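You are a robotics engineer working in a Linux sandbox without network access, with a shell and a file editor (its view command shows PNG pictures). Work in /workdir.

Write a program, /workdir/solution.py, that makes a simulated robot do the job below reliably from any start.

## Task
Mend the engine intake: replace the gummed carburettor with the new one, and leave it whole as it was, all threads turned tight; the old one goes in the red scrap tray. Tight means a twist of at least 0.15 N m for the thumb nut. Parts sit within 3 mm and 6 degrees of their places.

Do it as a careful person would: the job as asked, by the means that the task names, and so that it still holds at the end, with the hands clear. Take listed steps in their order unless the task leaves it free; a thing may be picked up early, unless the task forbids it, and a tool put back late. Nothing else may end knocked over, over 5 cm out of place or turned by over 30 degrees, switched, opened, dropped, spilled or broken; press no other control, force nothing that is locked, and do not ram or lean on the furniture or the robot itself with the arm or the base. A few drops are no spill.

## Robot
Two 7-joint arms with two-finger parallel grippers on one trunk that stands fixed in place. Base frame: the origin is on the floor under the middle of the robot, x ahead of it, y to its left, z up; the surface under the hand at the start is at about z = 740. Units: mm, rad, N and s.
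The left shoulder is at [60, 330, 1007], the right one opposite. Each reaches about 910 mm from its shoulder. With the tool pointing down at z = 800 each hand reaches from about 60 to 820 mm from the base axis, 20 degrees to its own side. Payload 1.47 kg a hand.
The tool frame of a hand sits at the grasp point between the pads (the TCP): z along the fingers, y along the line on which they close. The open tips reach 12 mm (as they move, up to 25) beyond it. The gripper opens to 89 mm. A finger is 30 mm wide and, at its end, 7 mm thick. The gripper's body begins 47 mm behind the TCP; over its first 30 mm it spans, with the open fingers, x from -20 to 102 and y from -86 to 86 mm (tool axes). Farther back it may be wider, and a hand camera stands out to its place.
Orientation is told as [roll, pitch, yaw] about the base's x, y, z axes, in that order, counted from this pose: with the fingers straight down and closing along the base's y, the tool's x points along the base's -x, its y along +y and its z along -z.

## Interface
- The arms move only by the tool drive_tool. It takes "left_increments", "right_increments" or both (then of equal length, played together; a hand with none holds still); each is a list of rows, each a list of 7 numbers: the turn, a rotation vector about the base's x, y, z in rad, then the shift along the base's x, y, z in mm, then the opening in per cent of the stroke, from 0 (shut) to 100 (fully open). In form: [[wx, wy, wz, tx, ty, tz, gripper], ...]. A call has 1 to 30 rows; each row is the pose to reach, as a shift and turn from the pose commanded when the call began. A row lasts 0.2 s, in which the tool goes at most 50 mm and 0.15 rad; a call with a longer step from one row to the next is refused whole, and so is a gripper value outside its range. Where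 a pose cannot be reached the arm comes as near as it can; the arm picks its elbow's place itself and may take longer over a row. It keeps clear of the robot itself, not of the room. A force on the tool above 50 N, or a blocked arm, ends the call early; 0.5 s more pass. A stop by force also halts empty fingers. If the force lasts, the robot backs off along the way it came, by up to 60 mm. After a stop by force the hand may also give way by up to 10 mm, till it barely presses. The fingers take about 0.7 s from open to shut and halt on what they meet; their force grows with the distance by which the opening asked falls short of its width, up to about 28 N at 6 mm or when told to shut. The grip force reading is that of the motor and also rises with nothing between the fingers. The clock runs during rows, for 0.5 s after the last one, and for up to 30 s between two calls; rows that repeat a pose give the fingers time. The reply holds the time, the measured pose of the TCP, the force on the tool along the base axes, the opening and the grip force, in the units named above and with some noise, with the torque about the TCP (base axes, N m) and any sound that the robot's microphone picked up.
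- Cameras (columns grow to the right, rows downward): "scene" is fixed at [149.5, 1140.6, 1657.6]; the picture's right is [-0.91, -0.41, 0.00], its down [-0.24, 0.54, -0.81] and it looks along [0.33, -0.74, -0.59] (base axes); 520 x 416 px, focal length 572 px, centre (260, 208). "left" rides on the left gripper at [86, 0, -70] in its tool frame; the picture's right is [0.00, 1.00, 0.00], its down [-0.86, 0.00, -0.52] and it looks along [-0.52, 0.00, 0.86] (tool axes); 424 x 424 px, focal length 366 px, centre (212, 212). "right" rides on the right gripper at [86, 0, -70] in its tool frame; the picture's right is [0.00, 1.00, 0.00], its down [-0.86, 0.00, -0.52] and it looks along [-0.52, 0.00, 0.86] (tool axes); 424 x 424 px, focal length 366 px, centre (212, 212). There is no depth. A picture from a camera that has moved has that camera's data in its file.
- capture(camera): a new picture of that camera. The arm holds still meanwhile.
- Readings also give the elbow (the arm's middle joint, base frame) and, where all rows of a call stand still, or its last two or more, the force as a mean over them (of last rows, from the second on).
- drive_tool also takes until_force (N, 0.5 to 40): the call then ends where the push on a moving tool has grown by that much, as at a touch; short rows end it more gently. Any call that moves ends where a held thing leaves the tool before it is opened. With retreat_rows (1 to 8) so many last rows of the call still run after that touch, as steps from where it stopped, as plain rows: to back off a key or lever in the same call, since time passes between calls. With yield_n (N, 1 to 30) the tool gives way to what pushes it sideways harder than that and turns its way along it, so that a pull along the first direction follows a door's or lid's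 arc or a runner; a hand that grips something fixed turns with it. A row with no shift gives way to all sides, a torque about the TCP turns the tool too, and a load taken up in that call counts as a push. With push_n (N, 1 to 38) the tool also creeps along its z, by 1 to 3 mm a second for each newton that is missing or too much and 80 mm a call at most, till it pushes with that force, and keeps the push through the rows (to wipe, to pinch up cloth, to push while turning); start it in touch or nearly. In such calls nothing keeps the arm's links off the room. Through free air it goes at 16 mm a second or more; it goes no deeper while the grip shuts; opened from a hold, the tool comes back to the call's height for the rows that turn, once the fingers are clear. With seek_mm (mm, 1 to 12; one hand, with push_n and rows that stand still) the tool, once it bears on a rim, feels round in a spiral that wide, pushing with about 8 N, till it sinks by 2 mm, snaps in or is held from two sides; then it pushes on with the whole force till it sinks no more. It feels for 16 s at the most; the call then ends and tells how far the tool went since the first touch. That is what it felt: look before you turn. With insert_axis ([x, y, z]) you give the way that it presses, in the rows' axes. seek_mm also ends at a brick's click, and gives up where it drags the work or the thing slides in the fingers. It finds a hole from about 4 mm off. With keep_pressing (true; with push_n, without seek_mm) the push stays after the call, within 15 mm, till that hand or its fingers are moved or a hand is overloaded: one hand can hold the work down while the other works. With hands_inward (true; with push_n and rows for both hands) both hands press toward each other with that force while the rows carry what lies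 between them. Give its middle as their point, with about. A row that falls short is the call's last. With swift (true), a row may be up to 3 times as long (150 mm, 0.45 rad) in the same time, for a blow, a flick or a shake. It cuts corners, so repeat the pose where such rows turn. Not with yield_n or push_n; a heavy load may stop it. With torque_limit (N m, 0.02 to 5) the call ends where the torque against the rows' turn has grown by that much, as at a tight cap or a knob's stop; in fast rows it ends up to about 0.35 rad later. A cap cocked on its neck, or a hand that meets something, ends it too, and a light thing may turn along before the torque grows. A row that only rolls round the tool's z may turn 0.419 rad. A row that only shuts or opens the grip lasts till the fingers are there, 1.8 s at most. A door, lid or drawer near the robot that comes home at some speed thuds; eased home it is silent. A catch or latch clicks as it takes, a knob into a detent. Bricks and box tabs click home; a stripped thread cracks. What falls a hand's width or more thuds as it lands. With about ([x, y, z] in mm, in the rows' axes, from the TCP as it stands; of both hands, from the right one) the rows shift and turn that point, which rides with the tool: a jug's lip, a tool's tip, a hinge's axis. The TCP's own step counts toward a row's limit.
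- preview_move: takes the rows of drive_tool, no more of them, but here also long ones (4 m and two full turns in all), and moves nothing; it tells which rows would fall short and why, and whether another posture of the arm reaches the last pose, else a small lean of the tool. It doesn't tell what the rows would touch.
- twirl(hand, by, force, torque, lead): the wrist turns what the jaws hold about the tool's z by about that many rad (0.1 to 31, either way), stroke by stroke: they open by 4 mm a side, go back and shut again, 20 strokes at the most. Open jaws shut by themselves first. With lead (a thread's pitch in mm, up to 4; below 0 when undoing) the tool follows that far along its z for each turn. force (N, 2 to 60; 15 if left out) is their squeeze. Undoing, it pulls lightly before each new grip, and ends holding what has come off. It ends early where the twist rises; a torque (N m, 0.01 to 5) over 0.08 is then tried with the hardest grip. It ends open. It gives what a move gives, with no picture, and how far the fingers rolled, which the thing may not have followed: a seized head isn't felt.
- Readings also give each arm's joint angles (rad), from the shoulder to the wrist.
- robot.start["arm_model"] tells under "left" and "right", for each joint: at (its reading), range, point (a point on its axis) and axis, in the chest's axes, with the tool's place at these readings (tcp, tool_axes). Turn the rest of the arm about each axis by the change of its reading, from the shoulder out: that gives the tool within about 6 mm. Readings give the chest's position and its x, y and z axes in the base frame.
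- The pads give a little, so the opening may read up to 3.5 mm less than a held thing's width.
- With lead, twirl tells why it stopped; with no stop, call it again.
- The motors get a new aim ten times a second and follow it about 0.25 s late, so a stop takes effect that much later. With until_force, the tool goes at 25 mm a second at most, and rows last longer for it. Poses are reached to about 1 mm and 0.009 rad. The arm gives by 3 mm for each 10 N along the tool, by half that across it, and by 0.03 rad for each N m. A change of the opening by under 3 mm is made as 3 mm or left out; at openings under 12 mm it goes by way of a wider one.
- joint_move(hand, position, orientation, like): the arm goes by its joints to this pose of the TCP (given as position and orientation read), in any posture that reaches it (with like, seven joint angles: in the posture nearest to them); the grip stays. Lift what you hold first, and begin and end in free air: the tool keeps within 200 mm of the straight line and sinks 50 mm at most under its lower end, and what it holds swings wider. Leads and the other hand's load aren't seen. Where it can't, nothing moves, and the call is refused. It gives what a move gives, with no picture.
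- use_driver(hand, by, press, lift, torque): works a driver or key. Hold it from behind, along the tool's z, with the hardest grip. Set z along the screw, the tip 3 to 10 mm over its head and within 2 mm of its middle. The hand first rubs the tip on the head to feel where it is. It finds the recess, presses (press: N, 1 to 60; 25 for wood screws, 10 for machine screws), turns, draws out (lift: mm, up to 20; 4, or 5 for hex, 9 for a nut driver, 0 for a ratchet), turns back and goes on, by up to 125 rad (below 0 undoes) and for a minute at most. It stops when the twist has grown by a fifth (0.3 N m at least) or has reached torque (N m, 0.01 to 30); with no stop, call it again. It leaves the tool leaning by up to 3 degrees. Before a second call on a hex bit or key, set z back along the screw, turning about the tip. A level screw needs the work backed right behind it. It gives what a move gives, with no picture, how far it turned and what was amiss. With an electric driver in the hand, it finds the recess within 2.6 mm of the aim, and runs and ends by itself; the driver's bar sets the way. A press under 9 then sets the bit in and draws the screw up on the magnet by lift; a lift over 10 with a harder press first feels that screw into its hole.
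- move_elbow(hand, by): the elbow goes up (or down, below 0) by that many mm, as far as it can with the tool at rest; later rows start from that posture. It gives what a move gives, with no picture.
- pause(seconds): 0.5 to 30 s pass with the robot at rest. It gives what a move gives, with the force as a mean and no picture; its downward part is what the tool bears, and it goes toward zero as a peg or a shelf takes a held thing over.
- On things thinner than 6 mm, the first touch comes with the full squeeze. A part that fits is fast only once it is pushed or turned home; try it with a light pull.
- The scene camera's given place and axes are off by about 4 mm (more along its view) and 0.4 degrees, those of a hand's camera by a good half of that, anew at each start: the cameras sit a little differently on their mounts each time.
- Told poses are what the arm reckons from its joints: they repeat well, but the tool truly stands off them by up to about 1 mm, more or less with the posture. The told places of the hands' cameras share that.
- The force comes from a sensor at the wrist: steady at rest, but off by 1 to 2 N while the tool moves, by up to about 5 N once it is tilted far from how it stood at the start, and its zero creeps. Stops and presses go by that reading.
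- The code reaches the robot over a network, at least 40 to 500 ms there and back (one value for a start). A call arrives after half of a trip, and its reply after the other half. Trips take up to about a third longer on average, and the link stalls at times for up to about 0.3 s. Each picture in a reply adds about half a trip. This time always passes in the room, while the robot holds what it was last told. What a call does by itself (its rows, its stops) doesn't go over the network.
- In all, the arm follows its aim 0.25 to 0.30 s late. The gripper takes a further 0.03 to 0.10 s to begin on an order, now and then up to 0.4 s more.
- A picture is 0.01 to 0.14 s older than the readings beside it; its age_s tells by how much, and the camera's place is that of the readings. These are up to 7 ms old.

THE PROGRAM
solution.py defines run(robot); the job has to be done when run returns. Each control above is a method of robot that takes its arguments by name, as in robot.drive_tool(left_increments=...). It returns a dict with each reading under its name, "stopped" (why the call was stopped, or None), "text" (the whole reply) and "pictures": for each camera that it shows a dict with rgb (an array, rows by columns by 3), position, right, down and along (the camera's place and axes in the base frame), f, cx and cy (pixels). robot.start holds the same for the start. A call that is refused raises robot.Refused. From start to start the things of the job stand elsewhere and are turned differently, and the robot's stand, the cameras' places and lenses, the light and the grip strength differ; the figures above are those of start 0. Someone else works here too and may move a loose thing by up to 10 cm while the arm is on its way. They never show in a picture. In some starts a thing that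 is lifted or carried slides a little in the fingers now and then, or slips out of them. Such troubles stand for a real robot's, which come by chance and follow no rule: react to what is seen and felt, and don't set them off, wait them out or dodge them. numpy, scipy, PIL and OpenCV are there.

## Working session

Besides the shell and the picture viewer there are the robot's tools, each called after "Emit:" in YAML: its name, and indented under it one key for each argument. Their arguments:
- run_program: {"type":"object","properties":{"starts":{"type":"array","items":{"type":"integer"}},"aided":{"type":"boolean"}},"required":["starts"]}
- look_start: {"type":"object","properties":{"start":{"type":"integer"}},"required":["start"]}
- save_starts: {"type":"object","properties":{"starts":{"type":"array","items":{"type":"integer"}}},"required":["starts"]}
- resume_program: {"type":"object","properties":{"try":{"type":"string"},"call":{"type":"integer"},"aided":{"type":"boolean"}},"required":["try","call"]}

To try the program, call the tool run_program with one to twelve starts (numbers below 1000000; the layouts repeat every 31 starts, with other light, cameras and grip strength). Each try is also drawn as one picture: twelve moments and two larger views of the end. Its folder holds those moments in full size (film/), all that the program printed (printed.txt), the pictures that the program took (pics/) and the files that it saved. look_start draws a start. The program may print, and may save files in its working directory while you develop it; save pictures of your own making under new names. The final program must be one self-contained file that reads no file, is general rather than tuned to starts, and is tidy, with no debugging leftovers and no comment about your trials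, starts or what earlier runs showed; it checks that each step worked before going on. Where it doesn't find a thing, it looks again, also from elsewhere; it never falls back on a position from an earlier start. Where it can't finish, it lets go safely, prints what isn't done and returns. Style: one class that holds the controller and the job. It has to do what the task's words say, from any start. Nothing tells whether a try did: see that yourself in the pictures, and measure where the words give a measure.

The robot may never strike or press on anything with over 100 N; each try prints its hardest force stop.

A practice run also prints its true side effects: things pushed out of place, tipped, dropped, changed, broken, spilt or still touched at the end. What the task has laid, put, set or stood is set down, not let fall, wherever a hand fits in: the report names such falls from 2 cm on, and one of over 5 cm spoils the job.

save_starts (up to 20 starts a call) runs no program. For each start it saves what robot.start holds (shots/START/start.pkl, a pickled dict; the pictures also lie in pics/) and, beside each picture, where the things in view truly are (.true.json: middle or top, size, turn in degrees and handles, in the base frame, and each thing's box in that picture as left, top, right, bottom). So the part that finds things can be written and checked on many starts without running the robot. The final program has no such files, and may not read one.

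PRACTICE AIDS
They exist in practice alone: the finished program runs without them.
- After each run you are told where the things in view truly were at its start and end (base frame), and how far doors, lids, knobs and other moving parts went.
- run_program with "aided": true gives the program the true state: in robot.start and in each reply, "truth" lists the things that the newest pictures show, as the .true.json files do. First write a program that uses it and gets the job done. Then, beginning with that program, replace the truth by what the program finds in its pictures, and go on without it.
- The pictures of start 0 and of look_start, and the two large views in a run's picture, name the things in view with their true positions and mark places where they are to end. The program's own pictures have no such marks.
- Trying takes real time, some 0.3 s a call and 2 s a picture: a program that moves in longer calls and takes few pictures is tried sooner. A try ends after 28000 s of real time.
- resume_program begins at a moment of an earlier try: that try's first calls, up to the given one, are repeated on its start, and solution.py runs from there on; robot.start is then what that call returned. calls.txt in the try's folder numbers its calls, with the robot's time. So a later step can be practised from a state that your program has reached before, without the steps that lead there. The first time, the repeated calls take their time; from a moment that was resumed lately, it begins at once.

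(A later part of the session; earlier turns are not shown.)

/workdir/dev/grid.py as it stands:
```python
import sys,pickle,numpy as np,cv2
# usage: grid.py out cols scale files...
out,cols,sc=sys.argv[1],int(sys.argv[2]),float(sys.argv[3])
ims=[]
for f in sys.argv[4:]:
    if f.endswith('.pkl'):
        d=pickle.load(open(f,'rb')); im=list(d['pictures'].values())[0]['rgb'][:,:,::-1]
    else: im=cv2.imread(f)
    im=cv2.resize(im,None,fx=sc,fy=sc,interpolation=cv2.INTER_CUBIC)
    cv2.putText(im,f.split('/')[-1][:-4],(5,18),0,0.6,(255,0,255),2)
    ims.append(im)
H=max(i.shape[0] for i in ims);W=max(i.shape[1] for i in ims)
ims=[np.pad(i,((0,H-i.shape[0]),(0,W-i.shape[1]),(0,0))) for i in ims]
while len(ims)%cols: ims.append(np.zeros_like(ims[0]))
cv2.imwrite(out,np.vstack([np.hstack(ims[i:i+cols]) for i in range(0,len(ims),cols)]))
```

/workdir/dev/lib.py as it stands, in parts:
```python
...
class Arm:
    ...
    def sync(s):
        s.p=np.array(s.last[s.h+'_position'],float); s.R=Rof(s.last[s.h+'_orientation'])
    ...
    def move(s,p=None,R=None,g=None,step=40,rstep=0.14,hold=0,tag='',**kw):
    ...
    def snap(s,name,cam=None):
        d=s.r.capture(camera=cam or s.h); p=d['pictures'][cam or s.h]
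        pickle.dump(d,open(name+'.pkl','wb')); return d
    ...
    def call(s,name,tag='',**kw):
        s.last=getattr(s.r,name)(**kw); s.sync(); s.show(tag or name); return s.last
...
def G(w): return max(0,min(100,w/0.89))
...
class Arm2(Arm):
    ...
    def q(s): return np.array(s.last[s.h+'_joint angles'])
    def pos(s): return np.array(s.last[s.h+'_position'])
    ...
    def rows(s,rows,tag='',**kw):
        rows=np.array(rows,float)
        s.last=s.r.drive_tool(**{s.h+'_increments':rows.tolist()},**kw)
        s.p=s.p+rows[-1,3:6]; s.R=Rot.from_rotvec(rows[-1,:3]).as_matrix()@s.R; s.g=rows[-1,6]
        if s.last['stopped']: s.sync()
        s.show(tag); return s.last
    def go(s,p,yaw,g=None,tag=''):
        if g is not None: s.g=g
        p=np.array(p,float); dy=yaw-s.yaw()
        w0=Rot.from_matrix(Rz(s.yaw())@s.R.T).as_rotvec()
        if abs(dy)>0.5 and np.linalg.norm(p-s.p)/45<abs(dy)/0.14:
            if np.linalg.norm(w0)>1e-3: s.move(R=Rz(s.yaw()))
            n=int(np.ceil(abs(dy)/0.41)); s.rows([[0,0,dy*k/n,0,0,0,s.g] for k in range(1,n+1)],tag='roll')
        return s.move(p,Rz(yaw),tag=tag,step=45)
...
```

View /workdir/view/a.png

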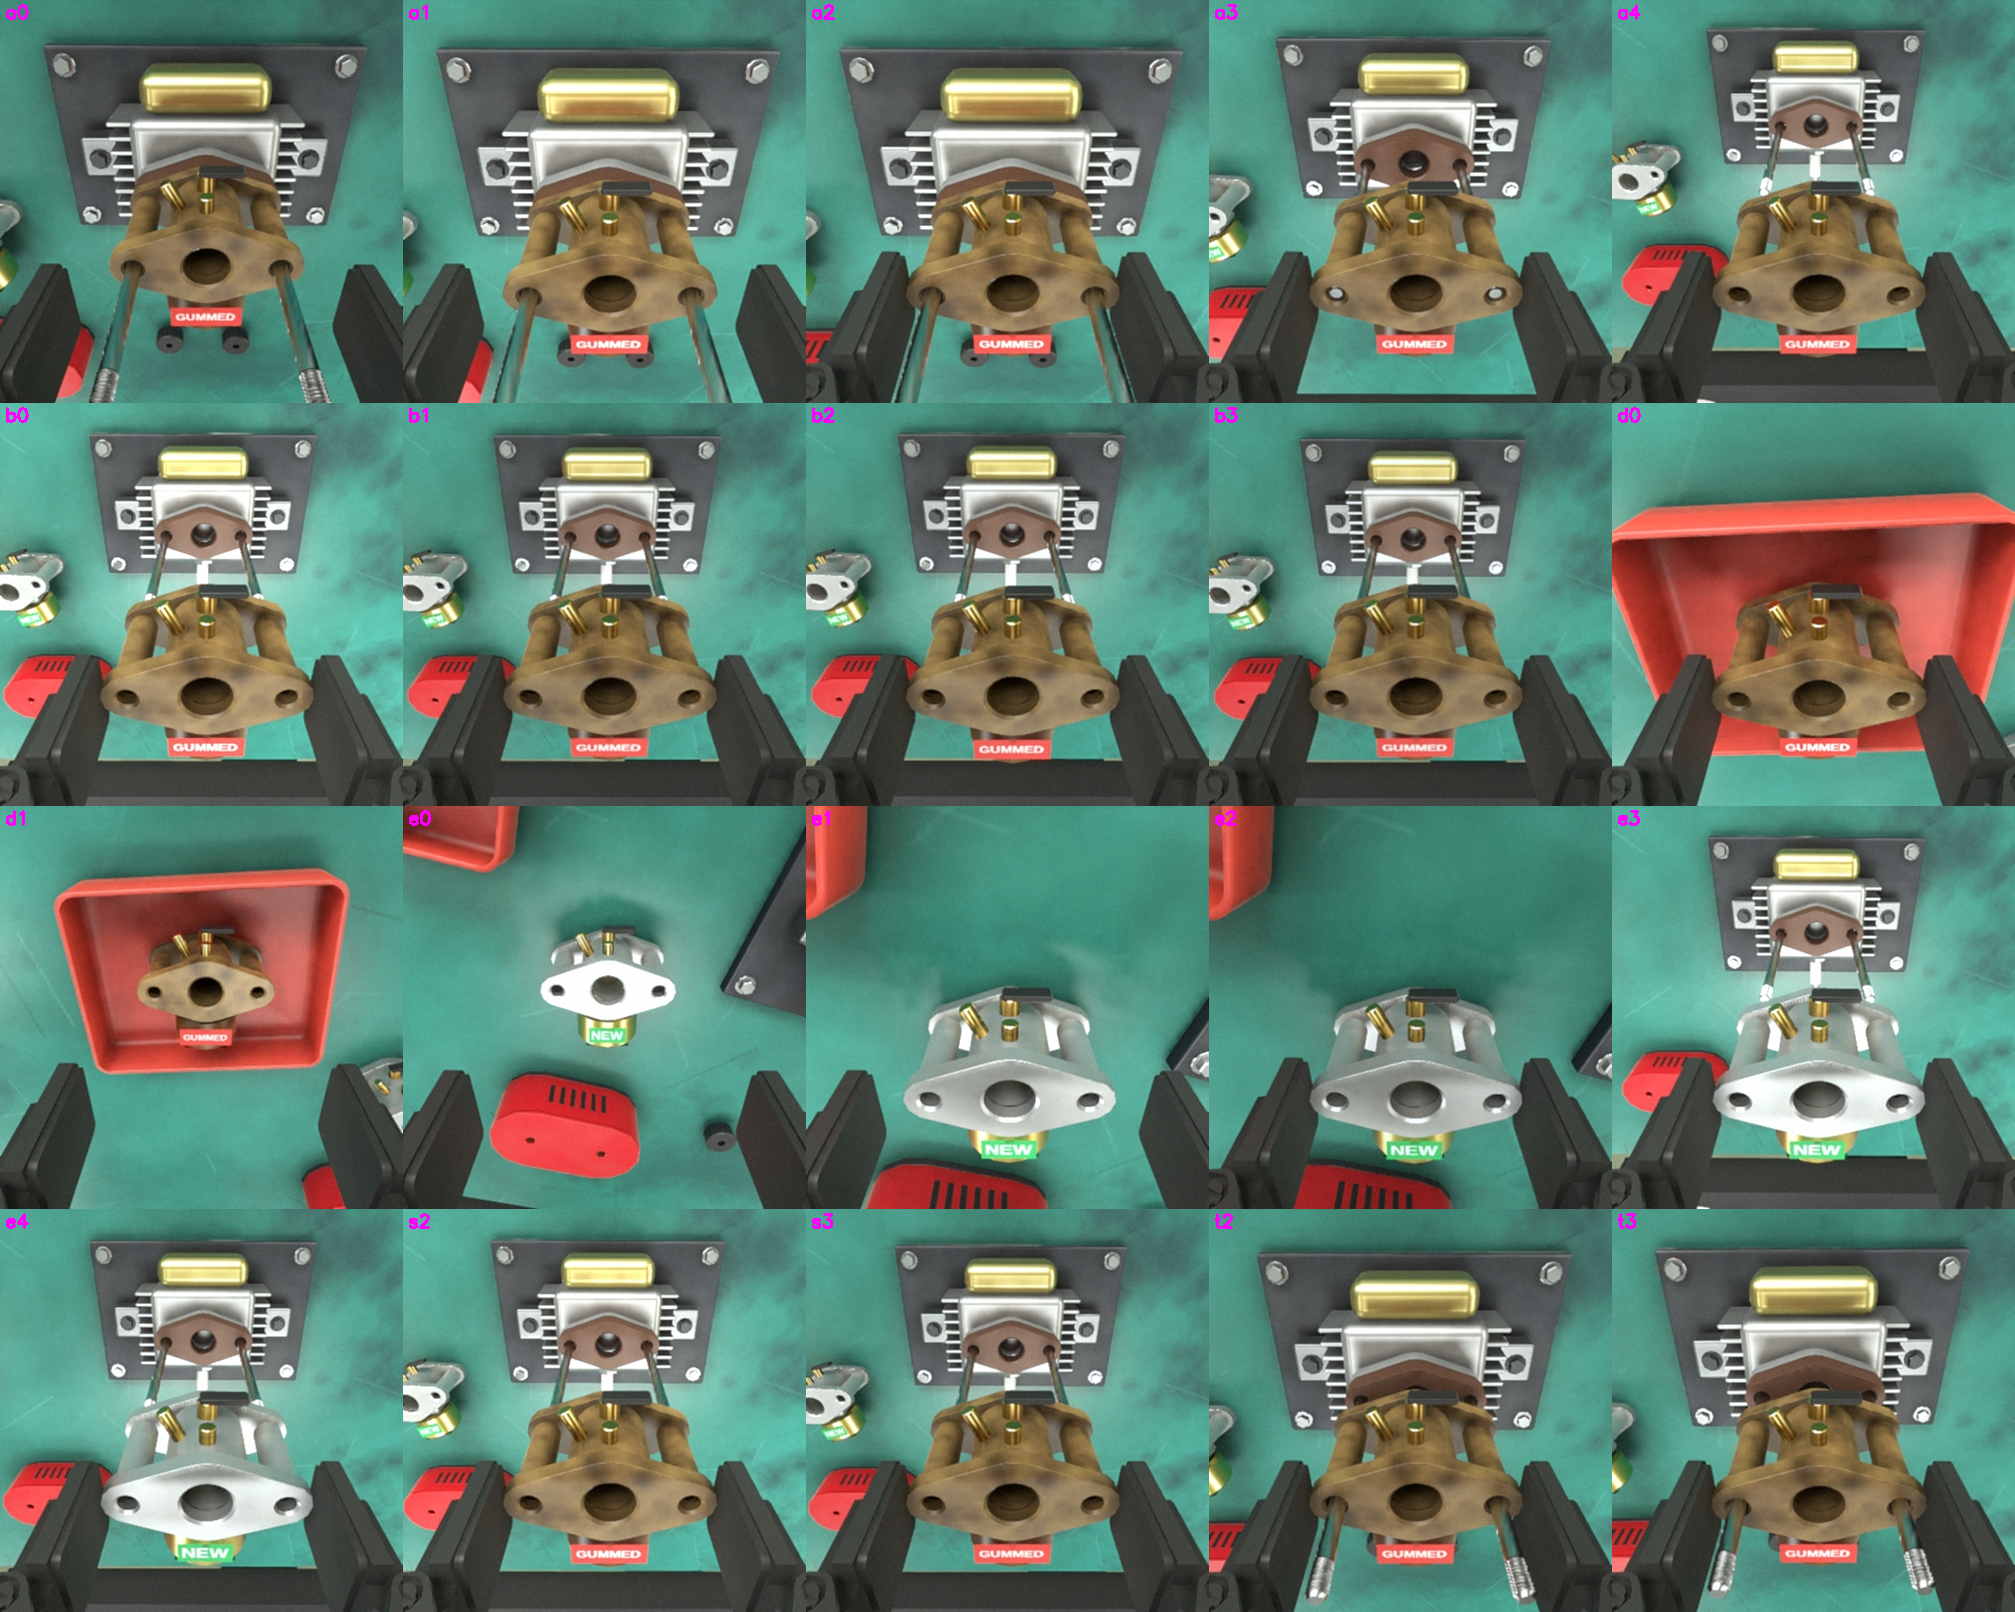

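```bash
cd /workdir; cat >> dev/lib.py <<'E'
def tr(L,names,cam='scene'):
    d=L.r.capture(camera=cam)
    for t in d.get('truth',[]):
        if any(n in t['name'] for n in names): print('      T',t['name'],t.get('centre',t.get('top')),t['yaw'],t.get('tilt'),t.get('foot_top_z'))
E
cat > dev/x6.py <<'E'
def run(robot):
    L=Arm2(robot,'left'); L.g=0
    d=L.move([620,130,968],step=1.5,until_force=4,tag='down')
    if d['stopped']: L.call('drive_tool',left_increments=[[0,0,0,0,0,0,0]]*3,push_n=8,seek_mm=5,tag='seek')
    L.move([620,130,885],step=8,until_force=10)
    L.move([620,130,870],step=1.5,until_force=5,tag='seat'); tr(L,['new'])
    L.move(g=100); L.move([620,130,1000]); L.snap('a0')
    L.go([421,291,850],np.pi/2,g=G(75))
    L.move([421,291,768]); L.move([421,291,755],step=0.7,until_force=3,tag='table')
    L.move(L.p+[0,0,0.7]); L.move(g=0); L.snap('a1')
    L.move([421,291,990]); L.move([620,130,990]); L.snap('a2'); tr(L,['base','cover'])
    L.move([620,130,946]); L.snap('a3')
    d=L.move([620,130,930],step=1.5,until_force=4,tag='down'); tr(L,['base','cover'])
    if d['stopped']: L.call('drive_tool',left_increments=[[0,0,0,0,0,0,0]]*3,push_n=8,seek_mm=5,tag='seek')
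    L.move([620,130,900],step=5,until_force=6); tr(L,['base','cover'])
    L.move([620,130,880],step=1.5,until_force=5,tag='seat'); tr(L,['base','cover']); L.snap('a4')
    L.move(g=G(75)); L.move([620,130,990]); L.snap('a5')
    for i,(src,y) in enumerate([((430,100),157),((431,160),103)]):
        L.go([*src,850],np.pi,g=G(45)); L.snap('n%d_0'%i)
        L.move([*src,768]); L.move(g=0); L.snap('n%d_1'%i)
        L.move([*src,990]); L.move([620,y,990]); L.go([620,y,990],5.7); L.move([620+2*i,y,953]); L.snap('n%d_2'%i)
        d=L.move([620+2*i,y,938],step=1,until_force=3,tag='down'); tr(L,['nut'],'left')
        if i==1: break
        for k in range(9):
            if k:
                d=2.85-L.q()[6]; n=int(np.ceil(abs(d)/0.41))
                L.rows([[0,0,0,0,0,0,G(33)]]+[[0,0,d*j/n,0,0,0,G(33)] for j in range(1,n+1)]+[[0,0,d,0,0,0,0]],tag='back')
            if L.pos()[2]>939.8:
                r=L.rows([[0,0,-5.6*j/14,0,0,0,0] for j in range(1,15)],tag='turn',push_n=4,torque_limit=0.2); L.sync()
                tr(L,['nut'],'left')
                if k==0:
                    L.rows([[0,0,0,0,0,3,0]]*3,tag='pull'); L.rows([[0,0,0,0,0,-3,0]],tag='relax')
            else:
                r=L.rows([[0,0,-0.19*j,0,0,-0.03*j,0] for j in range(1,30)],tag='slow',torque_limit=0.1)
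            if r['stopped']: break
        tr(L,['nut'],'left')
        for k in range(8):
            L.rows([[0,0,-0.08,0,0,0,0]]*3,tag='inc'); 
            if k%2: tr(L,['nut'],'left')
        L.move(g=G(45)); L.move([620,y,990]); L.go([620,y,990],np.pi)
E
cat dev/lib.py dev/x6.py > solution.py
```

```text
(no output)
```

Emit:
resume_program:
  try: "runs/009_start0"
  call: 170
  aided: true

```text
start 0: the program ran to its end; ended at 429 s after 90 calls; force stops 0; side effects: ci nut is still touched; picture: runs/010_start0/film.png
truly, at the start (base frame, mm): heat insulator middle [620.0, 130.0, 809.0], turned -90.0 degrees; new carburettor middle [550.0, 299.0, 765.0], turned -73.0 degrees; filter base middle [620.0, 130.0, 874.0], turned -90.0 degrees; air cleaner cover middle [620.0, 130.0, 891.0], turned -90.0 degrees; thumb nut middle [620.0, 157.0, 919.0], turned -90.0 degrees; thumb nut middle [620.0, 103.0, 919.0], turned -90.0 degrees; gummed carburettor middle [611.0, 130.0, 841.0], turned -90.0 degrees; red scrap tray top [651.0, 446.0, 744.0], turned -87.0 degrees
truly, at the end (base frame, mm): heat insulator middle [620.0, 130.0, 809.0], turned -90.0 degrees; new carburettor middle [612.0, 130.0, 841.0], turned -91.0 degrees; filter base middle [620.0, 129.0, 874.0], turned -91.0 degrees; air cleaner cover middle [620.0, 130.0, 891.0], turned -92.0 degrees; thumb nut middle [620.0, 157.0, 921.0], turned -63.0 degrees; thumb nut middle [620.0, 103.0, 925.0], turned 3.0 degrees; gummed carburettor middle [652.0, 446.0, 769.0], turned -90.0 degrees; red scrap tray top [651.0, 446.0, 744.0], turned -87.0 degrees; scrap tray middle [651.0, 446.0, 757.0], turned -87.0 degrees; leaflet middle [946.0, -158.0, 873.0], turned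 -99.0 degrees
 [0.03, -0.02, 0.01] w 44.5 0.0 q [2.56, -0.995, -1.583, 1.396, -1.0, 1.655, -1.34]
 t=409.7 [620.1, 157.1, 989.6] [-0.001, 0.0, 0.963] F [-0.3, -0.5, -0.2] T [0.07, -0.05, 0.01] w 44.5 0.1 q [2.562, -0.995, -1.583, 1.396, -1.0, 1.655, -1.34]
roll t=411.8 [620.0, 157.3, 990.0] [0.005, -0.002, -3.136] F [-0.9, -0.8, -0.5] T [0.11, -0.11, 0.02] w 44.5 0.1 q [2.599, -0.756, -1.866, 1.426, -0.714, 1.477, 0.717]
 t=412.6 [619.9, 157.5, 989.9] [0.005, 0.0, -3.14] F [-0.2, -0.6, -0.3] T [0.08, -0.03, 0.02] w 44.5 0.0 q [2.597, -0.756, -1.864, 1.428, -0.716, 1.477, 0.716]
 t=414.4 [430.4, 160.2, 849.6] [0.0, 0.0, -3.14] F [0.2, -0.5, -0.7] T [0.09, 0.02, 0.01] w 44.5 0.0 q [2.005, -0.637, -1.52, 2.382, -0.801, 0.972, 1.025]
 t=415.8 [430.4, 159.2, 767.6] [0.002, -0.004, 3.142] F [-0.4, -0.6, -0.2] T [0.08, -0.06, 0.02] w 44.5 0.1 q [2.269, -0.674, -1.881, 2.4, -0.988, 0.789, 1.127]
 t=417.0 [431.5, 159.9, 767.6] [0.002, -0.002, -3.141] F [-0.2, -0.5, -0.3] T [0.07, -0.04, 0.02] w 24.3 27.9 q [2.267, -0.674, -1.883, 2.398, -0.988, 0.789, 1.126]
 t=419.1 [430.8, 159.9, 990.0] [0.002, -0.002, -3.14] F [-0.4, -0.2, -0.5] T [0.02, -0.05, 0.01] w 24.3 28.0 q [1.82, -0.67, -1.131, 2.166, -0.611, 1.349, 0.944]
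 t=420.7 [620.3, 103.0, 990.1] [0.0, -0.002, -3.14] F [-0.2, -0.4, -0.3] T [0.04, -0.03, 0.02] w 24.3 28.3 q [2.786, -0.785, -1.937, 1.312, -0.721, 1.508, 0.775]
roll t=423.1 [619.9, 104.3, 990.2] [-0.007, -0.007, -0.649] F [-0.2, -0.3, -0.5] T [0.06, -0.03, 0.02] w 24.3 27.8 q [3.058, -0.529, -2.496, 1.363, -0.309, 1.346, 3.054]
     >> ['left hand out of reach, approached as far as the arm can: row 7 (row 7: joint 1, 7 at its end (1 is at the shoulder); short by 2.0 mm and 0.07 rad)']
 t=424.0 [619.9, 104.3, 990.0] [-0.007, -0.007, -0.644] F [-0.3, -0.5, -0.8] T [0.07, -0.04, 0.03] w 24.3 27.3 q [3.058, -0.531, -2.496, 1.363, -0.309, 1.347, 3.06]
 t=425.6 [622.0, 104.8, 953.9] [-0.007, -0.005, -0.651] F [0.0, -0.6, -0.4] T [0.07, 0.0, 0.02] w 24.3 27.5 q [3.037, -0.557, -2.485, 1.436, -0.337, 1.26, 3.07]
down t=428.7 [620.3, 103.0, 942.7] [-0.007, -0.005, -0.653] F [-2.5, -1.1, -1.4] T [0.06, -0.05, 0.02] w 24.3 27.1 q [3.056, -0.555, -2.517, 1.463, -0.325, 1.229, 3.067]
     >> ["stopped in row 12 (left hand): the force on the tool changed by as much as was asked; the commanded pose now lies on the row's line, as far along as the tool got"]
      T thumb nut [620.0, 157.0, 921.0] -63.0 0 [912.0, 930.0]
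      T thumb nut [620.0, 103.0, 925.0] 3.0 0 [916.0, 934.0]
```

```bash
cd /workdir; D=$(ls -d runs/* | tail -1); echo $D; sed 's/ q \[.*//; s/; the commanded pose.*//' $D/printed.txt | cut -c1-200 | grep -v '^ t=' | grep -v 'nut \[43'; tail -1 $D/calls.txt; python3 dev/grid.py view/a.png 4 1.0 $D/a?.pkl $D/n*.pkl
```

```text
runs/010_start0
down t=292.6 [620.1, 130.6, 967.8] [0.0, 0.007, -3.14] F [-0.5, -0.5, -2.0] T [0.0, 0.0, 0.03] w 71.8 28.6
seat t=298.7 [620.7, 130.1, 877.8] [0.0, 0.007, -3.14] F [-0.6, -0.2, 0.2] T [0.09, -0.08, 0.02] w 71.8 28.3
     >> ["stopped in row 8 (left hand): the force on the tool changed by as much as was asked
      T new carburettor [612.0, 130.0, 841.0] -90.0 0 [816.0, 866.0]
roll t=303.9 [618.9, 129.9, 999.6] [0.002, 0.0, 1.569] F [-0.6, -0.4, 0.0] T [0.06, -0.07, 0.01] w 74.9 0.0
table t=311.7 [420.3, 291.8, 757.2] [0.0, 0.0, 1.571] F [-0.6, 0.2, 0.7] T [0.05, -0.08, 0.04] w 74.9 0.2
     >> ["stopped in row 19 (left hand): the force on the tool changed by as much as was asked
      T filter base [620.0, 129.0, 977.0] -90.0 0 [968.0, 986.0]
      T air cleaner cover [620.0, 129.0, 993.0] -90.0 0 [974.0, 1013.0]
down t=323.0 [619.5, 129.9, 929.8] [0.002, -0.002, 1.571] F [-0.4, -0.3, -1.1] T [0.05, -0.07, 0.02] w 59.3 23.6
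      T filter base [620.0, 129.0, 917.0] -90.0 0 [908.0, 926.0]
      T air cleaner cover [620.0, 129.0, 933.0] -90.0 0 [914.0, 953.0]
      T filter base [620.0, 129.0, 887.0] -90.0 0 [878.0, 896.0]
      T air cleaner cover [620.0, 129.0, 903.0] -90.0 0 [884.0, 923.0]
seat t=328.1 [620.4, 129.6, 887.4] [0.002, -0.002, 1.571] F [-0.4, -0.3, -0.2] T [0.11, -0.07, 0.0] w 59.3 24.1
     >> ["stopped in row 12 (left hand): the force on the tool changed by as much as was asked
      T filter base [620.0, 129.0, 875.0] -90.0 0 [866.0, 883.0]
      T air cleaner cover [620.0, 129.0, 891.0] -90.0 0 [871.0, 910.0]
roll t=333.8 [619.2, 129.9, 990.2] [0.0, -0.004, 3.141] F [-0.3, -0.3, -0.2] T [0.05, -0.04, 0.02] w 44.8 0.1
roll t=343.9 [619.5, 156.8, 989.6] [0.002, 0.002, -0.588] F [0.1, 0.1, -0.4] T [0.0, 0.0, 0.01] w 24.3 27.8
down t=348.7 [620.3, 157.0, 943.6] [-0.003, 0.0, -0.586] F [0.4, -0.5, 0.4] T [0.0, -0.03, 0.02] w 24.3 28.1
     >> ["stopped in row 11 (left hand): the force on the tool changed by as much as was asked
      T thumb nut [620.0, 157.0, 925.0] 8.0 0 [916.0, 934.0]
turn t=352.7 [620.2, 157.3, 942.5] [-0.003, -0.007, 0.098] F [0.9, 1.6, 4.2] T [0.1, 0.02, 0.04] w 24.3 27.9
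      T thumb nut [620.0, 157.0, 924.0] 47.0 0 [915.0, 933.0]
pull t=354.1 [620.2, 157.3, 942.6] [-0.005, -0.007, 0.096] F [2.6, -0.1, -0.7] T [0.04, -0.06, 0.0] w 24.3 28.2
relax t=354.9 [620.2, 157.3, 942.5] [-0.005, -0.007, 0.098] F [2.4, 0.4, 2.5] T [0.08, 0.03, 0.0] w 24.3 28.0
back t=359.4 [620.0, 157.3, 940.3] [-0.002, 0.002, -1.178] F [2.0, -0.2, -0.2] T [0.03, -0.05, 0.04] w 24.7 27.9
turn t=363.2 [619.9, 157.2, 939.8] [0.0, 0.0, -0.502] F [-0.2, 0.1, 2.4] T [0.12, 0.0, 0.05] w 24.7 28.2
      T thumb nut [620.0, 157.0, 923.0] 86.0 0 [914.0, 932.0]
back t=368.0 [619.9, 157.8, 936.5] [-0.003, 0.002, -1.194] F [1.9, 0.7, -0.1] T [0.09, -0.03, 0.04] w 24.7 28.4
slow t=374.4 [619.3, 157.7, 935.8] [-0.002, 0.001, -0.429] F [-0.2, -0.3, -0.1] T [0.07, -0.02, 0.01] w 24.7 28.2
back t=379.1 [620.2, 156.9, 936.2] [-0.003, 0.0, -1.197] F [3.1, -2.7, -0.5] T [0.08, 0.11, 0.03] w 24.3 28.1
slow t=385.6 [620.5, 157.1, 935.4] [-0.004, -0.005, -0.424] F [2.7, -0.3, -0.4] T [0.08, -0.09, 0.05] w 24.3 27.7
back t=390.2 [619.8, 157.3, 935.7] [-0.002, 0.0, -1.197] F [1.8, -0.2, 0.3] T [0.13, -0.05, 0.01] w 24.7 27.6
slow t=396.0 [620.0, 157.1, 935.3] [-0.002, 0.0, 1.597] F [-0.1, -0.5, -0.4] T [0.1, -0.02, -0.05] w 24.7 27.7
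     >> ['stopped in row 20 (left hand): the torque grew by the amount asked
      T thumb nut [620.0, 157.0, 921.0] -27.0 0 [912.0, 930.0]
inc t=397.4 [620.0, 157.1, 935.3] [-0.002, 0.0, 1.522] F [-0.2, -0.6, -0.3] T [0.09, -0.01, 0.03] w 24.7 28.2
inc t=398.6 [620.0, 157.1, 935.3] [-0.002, 0.0, 1.442] F [-0.4, -0.3, -0.5] T [0.06, -0.06, 0.06] w 24.7 27.7
      T thumb nut [620.0, 157.0, 921.0] -35.0 0 [912.0, 930.0]
inc t=400.0 [620.0, 157.1, 935.3] [-0.002, 0.0, 1.366] F [-0.1, -0.4, -0.2] T [0.06, -0.01, 0.07] w 24.7 28.1
inc t=401.4 [620.0, 157.1, 935.3] [0.0, 0.0, 1.281] F [-0.4, -0.4, -0.4] T [0.04, -0.02, 0.07] w 24.7 28.3
      T thumb nut [620.0, 157.0, 921.0] -45.0 0 [912.0, 930.0]
inc t=402.8 [620.0, 157.1, 935.3] [0.0, 0.0, 1.206] F [-0.2, -0.4, -0.6] T [0.09, -0.02, 0.07] w 24.7 27.9
inc t=404.1 [620.0, 157.1, 935.3] [0.0, 0.0, 1.124] F [-0.3, -0.2, -0.2] T [0.05, -0.06, 0.08] w 24.7 27.9
      T thumb nut [620.0, 157.0, 921.0] -54.0 0 [912.0, 930.0]
inc t=405.5 [620.0, 157.1, 935.3] [0.0, 0.0, 1.044] F [-0.2, -0.2, -0.1] T [0.04, -0.06, 0.09] w 24.7 28.2
inc t=406.7 [620.0, 157.1, 935.3] [-0.001, 0.0, 0.963] F [-0.3, -0.2, -0.5] T [0.02, -0.03, 0.08] w 24.7 27.8
      T thumb nut [620.0, 157.0, 921.0] -63.0 0 [912.0, 930.0]
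roll t=411.8 [620.0, 157.3, 990.0] [0.005, -0.002, -3.136] F [-0.9, -0.8, -0.5] T [0.11, -0.11, 0.02] w 44.5 0.1
roll t=423.1 [619.9, 104.3, 990.2] [-0.007, -0.007, -0.649] F [-0.2, -0.3, -0.5] T [0.06, -0.03, 0.02] w 24.3 27.8
     >> ['left hand out of reach, approached as far as the arm can: row 7 (row 7: joint 1, 7 at its end (1 is at the shoulder); short by 2.0 mm and 0.07 rad)']
down t=428.7 [620.3, 103.0, 942.7] [-0.007, -0.005, -0.653] F [-2.5, -1.1, -1.4] T [0.06, -0.05, 0.02] w 24.3 27.1
     >> ["stopped in row 12 (left hand): the force on the tool changed by as much as was asked
      T thumb nut [620.0, 157.0, 921.0] -63.0 0 [912.0, 930.0]
      T thumb nut [620.0, 103.0, 925.0] 3.0 0 [916.0, 934.0]
260 428.9 s capture
```

View /workdir/view/a.png

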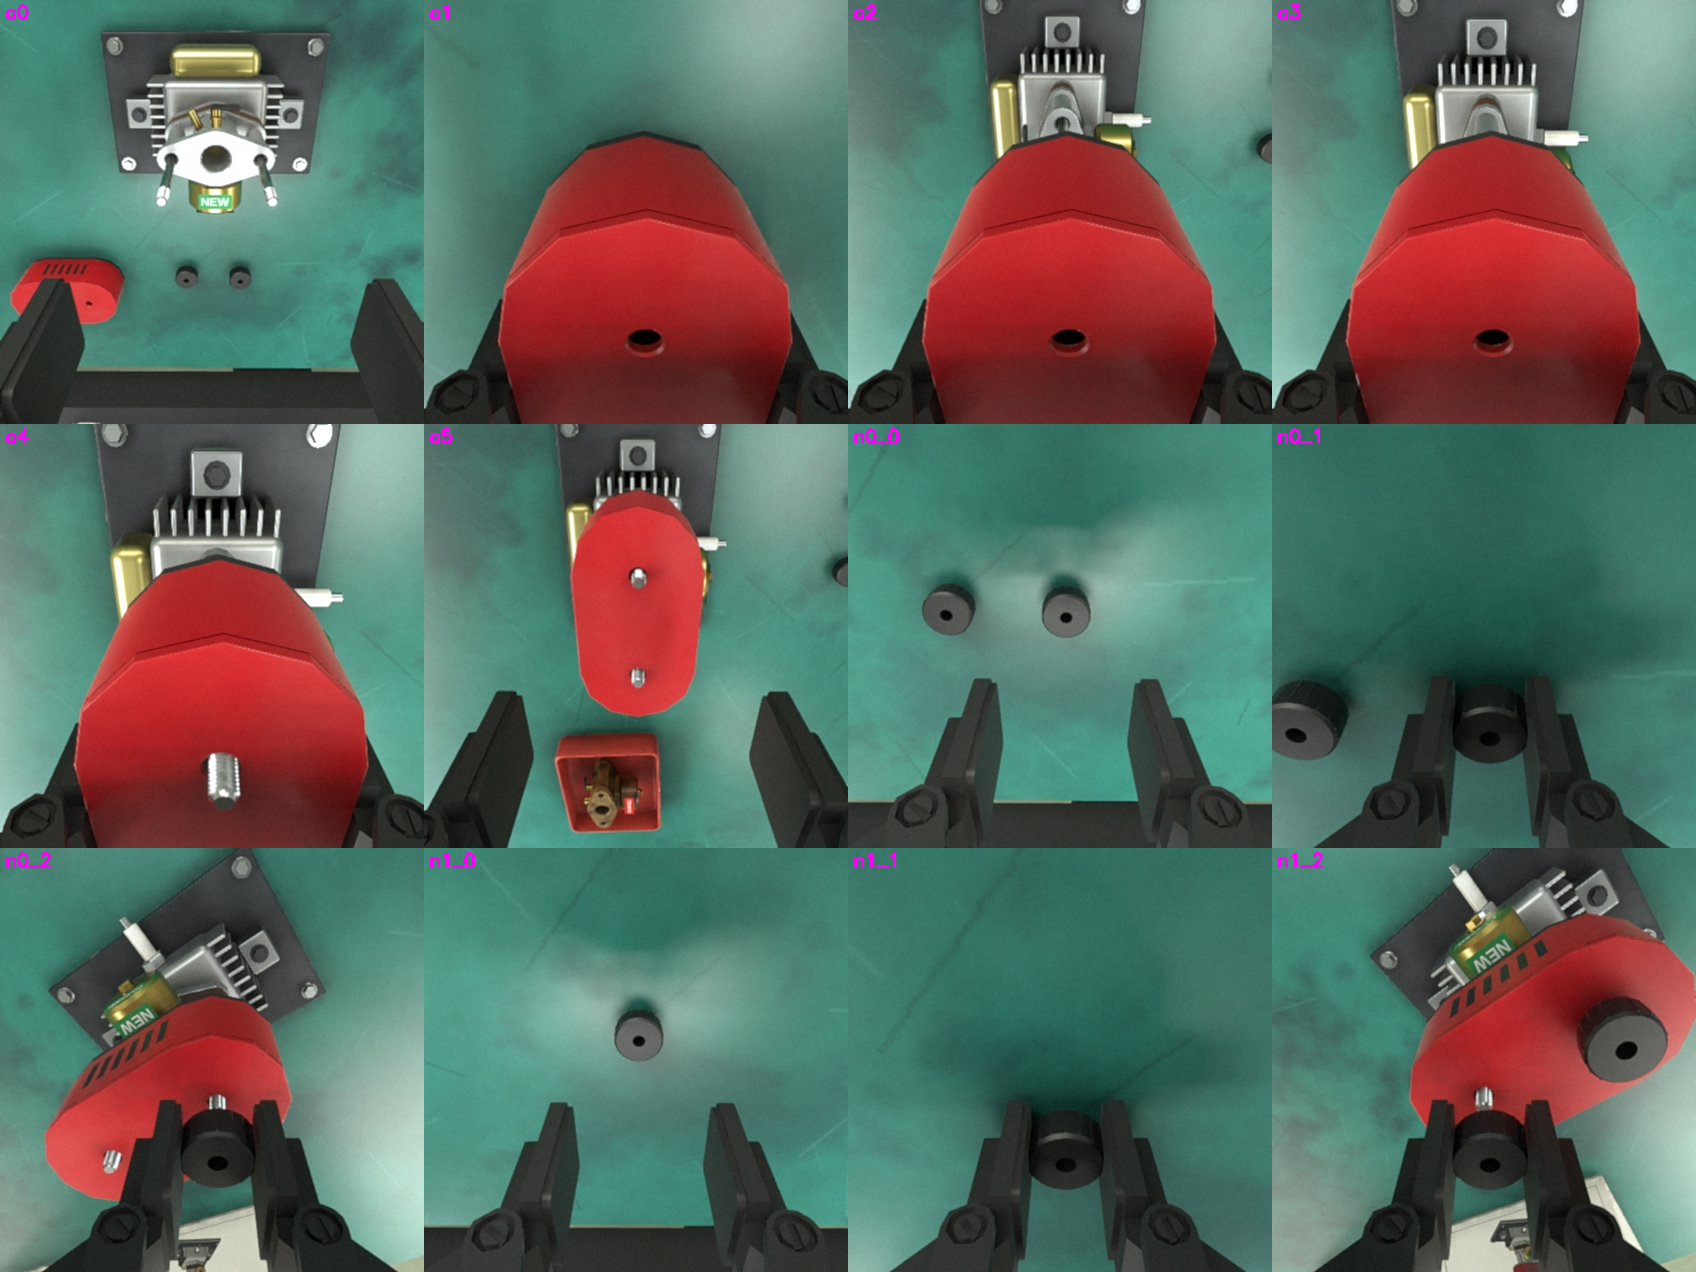

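```bash
cd /workdir; cat > dev/x7.py <<'E'
def run(robot):
    L=Arm2(robot,'left'); L.g=0
    r=L.rows([[0,0,-5.6*j/14,0,0,-1*j/14-1,0] for j in range(1,15)],tag='turn'); tr(L,['nut'],'left')
    L.rows([[0,0,0,0,0,4,0]]*3,tag='pull'); L.rows([[0,0,0,0,0,-3,0]],tag='relax')
    z=944.0
    for k in range(9):
        d=2.85-L.q()[6]; n=int(np.ceil(abs(d)/0.41)); dz=z-L.pos()[2]
        L.rows([[0,0,0,0,0,0,G(33)]]+[[0,0,d*j/n,0,0,dz,G(33)] for j in range(1,n+1)]+[[0,0,d,0,0,dz,0]],tag='back')
        r=L.rows([[0,0,-0.4*j,0,0,-0.4*j/6.283,0] for j in range(1,15)],tag='fast',torque_limit=0.1)
        tr(L,['nut'],'left')
        z-=0.9
        if r['stopped']: break
    L.call('pause',seconds=0.5)
    for k in range(14):
        L.rows([[0,0,-0.06,0,0,0,0]]*3,tag='inc'); 
        if k%3==2: tr(L,['nut'],'left')
    L.move(g=G(40)); L.move([620,103,990]); L.go([620,157,990],np.pi); L.move([620,157,941])
    L.call('twirl',hand='left',by=20,force=15,torque=0.25,lead=1.0)
    tr(L,['nut','cover'],'left')
    L.move(g=0)
    L.rows([[0,0,0.05*j,0,0,0,0] for j in range(1,10)],tag='undo',torque_limit=0.15)
    for k in range(6):
        L.rows([[0,0,0.04,0,0,0,0]]*3,tag='inc'); 
    tr(L,['nut','cover'],'left')
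    L.move(g=G(40)); L.move([620,157,990])
E
cat dev/lib.py dev/x7.py > solution.py
```

```text
(no output)
```

Emit:
resume_program:
  try: "runs/010_start0"
  call: 260
  aided: true

```text
start 0: the program crashed; ended at 435 s after 5 calls; force stops 0; side effects: ci nut is still touched; picture: runs/011_start0/film.png
truly, at the start (base frame, mm): heat insulator middle [620.0, 130.0, 809.0], turned -90.0 degrees; new carburettor middle [550.0, 299.0, 765.0], turned -73.0 degrees; filter base middle [620.0, 130.0, 874.0], turned -90.0 degrees; air cleaner cover middle [620.0, 130.0, 891.0], turned -90.0 degrees; thumb nut middle [620.0, 157.0, 919.0], turned -90.0 degrees; thumb nut middle [620.0, 103.0, 919.0], turned -90.0 degrees; gummed carburettor middle [611.0, 130.0, 841.0], turned -90.0 degrees; red scrap tray top [651.0, 446.0, 744.0], turned -87.0 degrees
truly, at the end (base frame, mm): heat insulator middle [620.0, 130.0, 809.0], turned -90.0 degrees; new carburettor middle [612.0, 130.0, 841.0], turned -91.0 degrees; filter base middle [620.0, 129.0, 874.0], turned -91.0 degrees; air cleaner cover middle [620.0, 130.0, 891.0], turned -92.0 degrees; thumb nut middle [620.0, 157.0, 921.0], turned -63.0 degrees; thumb nut middle [620.0, 103.0, 924.0], turned 43.0 degrees; gummed carburettor middle [652.0, 446.0, 769.0], turned -90.0 degrees; red scrap tray top [651.0, 446.0, 744.0], turned -87.0 degrees; scrap tray middle [651.0, 446.0, 757.0], turned -87.0 degrees; leaflet middle [946.0, -158.0, 873.0], turned -99.0 degrees
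turn t=432.3 [620.4, 103.1, 941.8] [-0.002, -0.005, 0.037] F [-3.6, -1.2, -0.6] T [0.01, 0.02, 0.04] w 24.3 28.6 q [2.681, -1.096, -1.613, 1.401, -1.1, 1.606, -2.164]
      T thumb nut [620.0, 157.0, 921.0] -63.0 0 [912.0, 930.0]
      T thumb nut [620.0, 103.0, 924.0] 43.0 0 [915.0, 933.0]
pull t=433.7 [620.4, 103.2, 941.8] [-0.003, -0.003, 0.037] F [-2.8, -2.7, -6.9] T [-0.05, 0.0, 0.04] w 24.3 28.4 q [2.681, -1.096, -1.613, 1.4, -1.098, 1.607, -2.166]
relax t=434.5 [620.4, 103.2, 941.8] [-0.003, -0.005, 0.037] F [-3.8, -1.4, -2.1] T [-0.05, 0.02, 0.04] w 24.3 28.0 q [2.679, -1.096, -1.613, 1.401, -1.098, 1.606, -2.166]
Traceback (most recent call last):
  File "solution.py", line 114, in run
    L.rows([[0,0,0,0,0,0,G(33)]]+[[0,0,d*j/n,0,0,dz,G(33)] for j in range(1,n+1)]+[[0,0,d,0,0,dz,0]],tag='back')
    ~~~~~~^^^^^^^^^^^^^^^^^^^^^^^^^^^^^^^^^^^^^^^^^^^^^^^^^^^^^^^^^^^^^^^^^^^^^^^^^^^^^^^^^^^^^^^^^^^^^^^^^^^^^^
  File "solution.py", line 77, in rows
    s.last=s.r.drive_tool(**{s.h+'_increments':rows.tolist()},**kw)
           ~~~~~~~~~~~~~~^^^^^^^^^^^^^^^^^^^^^^^^^^^^^^^^^^^^^^^^^^
Refused: row 2 steps farther than a row can; nothing moved
```

```bash
cd /workdir; D=$(ls -d runs/* | tail -1); echo $D; sed 's/ q \[.*//; s/; the commanded pose.*//' $D/printed.txt | cut -c1-200 | grep -v '^ t=' | grep -v 'nut \[620.0, 157.0, 921' | grep -v '^back'; tail -1 $D/calls.txt
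```

```text
runs/011_start0
turn t=432.3 [620.4, 103.1, 941.8] [-0.002, -0.005, 0.037] F [-3.6, -1.2, -0.6] T [0.01, 0.02, 0.04] w 24.3 28.6
      T thumb nut [620.0, 103.0, 924.0] 43.0 0 [915.0, 933.0]
pull t=433.7 [620.4, 103.2, 941.8] [-0.003, -0.003, 0.037] F [-2.8, -2.7, -6.9] T [-0.05, 0.0, 0.04] w 24.3 28.4
relax t=434.5 [620.4, 103.2, 941.8] [-0.003, -0.005, 0.037] F [-3.8, -1.4, -2.1] T [-0.05, 0.02, 0.04] w 24.3 28.0
Traceback (most recent call last):
  File "solution.py", line 114, in run
    L.rows([[0,0,0,0,0,0,G(33)]]+[[0,0,d*j/n,0,0,dz,G(33)] for j in range(1,n+1)]+[[0,0,d,0,0,dz,0]],tag='back')
    ~~~~~~^^^^^^^^^^^^^^^^^^^^^^^^^^^^^^^^^^^^^^^^^^^^^^^^^^^^^^^^^^^^^^^^^^^^^^^^^^^^^^^^^^^^^^^^^^^^^^^^^^^^^^
  File "solution.py", line 77, in rows
    s.last=s.r.drive_tool(**{s.h+'_increments':rows.tolist()},**kw)
           ~~~~~~~~~~~~~~^^^^^^^^^^^^^^^^^^^^^^^^^^^^^^^^^^^^^^^^^^
Refused: row 2 steps farther than a row can; nothing moved
264 434.5 s drive_tool
```

```bash
cd /workdir; sed -i 's|\[\[0,0,d\*j/n,0,0,dz,G(33)\]|[[0,0,d*j/n,0,0,dz*j/n,G(33)]|' dev/x7.py; cat dev/lib.py dev/x7.py > solution.py
```

```text
(no output)
```

Emit:
resume_program:
  try: "runs/010_start0"
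  call: 260
  aided: true

```text
start 0: the program ran to its end; ended at 578 s after 60 calls; force stops 0; side effects: none; picture: runs/012_start0/film.png
truly, at the start (base frame, mm): heat insulator middle [620.0, 130.0, 809.0], turned -90.0 degrees; new carburettor middle [550.0, 299.0, 765.0], turned -73.0 degrees; filter base middle [620.0, 130.0, 874.0], turned -90.0 degrees; air cleaner cover middle [620.0, 130.0, 891.0], turned -90.0 degrees; thumb nut middle [620.0, 157.0, 919.0], turned -90.0 degrees; thumb nut middle [620.0, 103.0, 919.0], turned -90.0 degrees; gummed carburettor middle [611.0, 130.0, 841.0], turned -90.0 degrees; red scrap tray top [651.0, 446.0, 744.0], turned -87.0 degrees
truly, at the end (base frame, mm): heat insulator middle [620.0, 130.0, 809.0], turned -90.0 degrees; new carburettor middle [612.0, 130.0, 841.0], turned -90.0 degrees; filter base middle [620.0, 129.0, 874.0], turned -91.0 degrees; air cleaner cover middle [621.0, 130.0, 890.0], turned -90.0 degrees; thumb nut middle [620.0, 157.0, 919.0], turned -85.0 degrees; thumb nut middle [620.0, 103.0, 919.0], turned -57.0 degrees; gummed carburettor middle [652.0, 446.0, 769.0], turned -90.0 degrees; red scrap tray top [651.0, 446.0, 744.0], turned -87.0 degrees; scrap tray middle [651.0, 446.0, 757.0], turned -87.0 degrees
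 q [2.588, -0.771, -1.922, 1.534, -0.737, 1.356, 0.731]
twirl t=565.9 [620.0, 157.2, 939.0] [0.003, -0.001, 0.073] F [0.0, -0.5, -0.4] T [0.07, 0.0, 0.01] w 37.6 0.0 q [2.529, -1.063, -1.607, 1.499, -1.065, 1.574, -2.19]
     >> ['fingers rolled: 11.798', 'strokes: 6', 'stopped: it turns too hard, or the strokes slip, at about 0.23 N m']
      T air cleaner cover [620.0, 130.0, 890.0] -90.0 0 [871.0, 910.0]
      T thumb nut [620.0, 157.0, 919.0] -99.0 0 [910.0, 928.0]
      T thumb nut [620.0, 103.0, 919.0] -57.0 0 [910.0, 928.0]
 t=567.3 [620.0, 157.3, 939.0] [0.002, -0.001, 0.075] F [0.0, -0.6, -0.1] T [0.12, 0.02, 0.02] w 24.3 27.8 q [2.527, -1.063, -1.607, 1.501, -1.065, 1.574, -2.19]
undo t=568.2 [620.0, 157.3, 939.0] [0.002, -0.002, 0.092] F [-0.8, -0.5, -0.4] T [0.15, -0.05, 0.2] w 24.3 27.8 q [2.527, -1.061, -1.611, 1.501, -1.063, 1.571, -2.173]
     >> ['stopped in row 2 (left hand): the torque grew by the amount asked; the commanded pose is now the measured one']
inc t=569.5 [620.0, 157.3, 939.0] [0.002, -0.002, 0.122] F [0.4, -0.7, -0.4] T [0.17, 0.02, -0.07] w 24.3 28.3 q [2.529, -1.058, -1.614, 1.501, -1.059, 1.569, -2.143]
inc t=570.7 [620.0, 157.3, 939.0] [0.001, -0.002, 0.168] F [0.5, -0.9, -0.4] T [0.23, 0.01, -0.07] w 24.3 27.6 q [2.527, -1.054, -1.618, 1.501, -1.054, 1.566, -2.101]
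inc t=571.9 [620.0, 157.2, 939.0] [0.002, -0.002, 0.203] F [0.0, 0.9, 0.0] T [-0.21, 0.0, -0.07] w 24.3 28.3 q [2.529, -1.051, -1.621, 1.501, -1.051, 1.562, -2.066]
inc t=573.1 [620.0, 157.3, 939.0] [0.002, -0.002, 0.243] F [0.2, -1.0, -0.4] T [0.2, -0.03, -0.13] w 24.3 27.8 q [2.527, -1.045, -1.625, 1.503, -1.045, 1.559, -2.03]
inc t=574.3 [620.0, 157.3, 939.0] [0.002, -0.001, 0.281] F [-0.9, 0.8, 0.6] T [-0.05, 0.0, -0.11] w 24.3 28.3 q [2.529, -1.042, -1.63, 1.503, -1.042, 1.555, -1.991]
inc t=575.6 [620.0, 157.3, 939.0] [0.0, -0.002, 0.325] F [0.6, -1.1, -0.2] T [0.09, -0.07, -0.08] w 23.9 27.6 q [2.527, -1.038, -1.634, 1.504, -1.037, 1.55, -1.95]
      T air cleaner cover [621.0, 130.0, 890.0] -90.0 0 [871.0, 910.0]
      T thumb nut [620.0, 157.0, 919.0] -85.0 0 [910.0, 928.0]
      T thumb nut [620.0, 103.0, 919.0] -57.0 0 [910.0, 928.0]
 t=576.7 [620.0, 157.3, 938.9] [0.0, -0.002, 0.326] F [0.0, -0.3, -0.3] T [0.04, 0.0, 0.01] w 39.1 0.1 q [2.527, -1.038, -1.634, 1.504, -1.037, 1.55, -1.948]
 t=577.8 [620.3, 157.2, 990.3] [0.0, -0.002, 0.326] F [-0.1, -0.3, -0.4] T [0.05, -0.03, 0.02] w 39.1 0.0 q [2.562, -0.981, -1.599, 1.396, -0.984, 1.644, -1.984]
```

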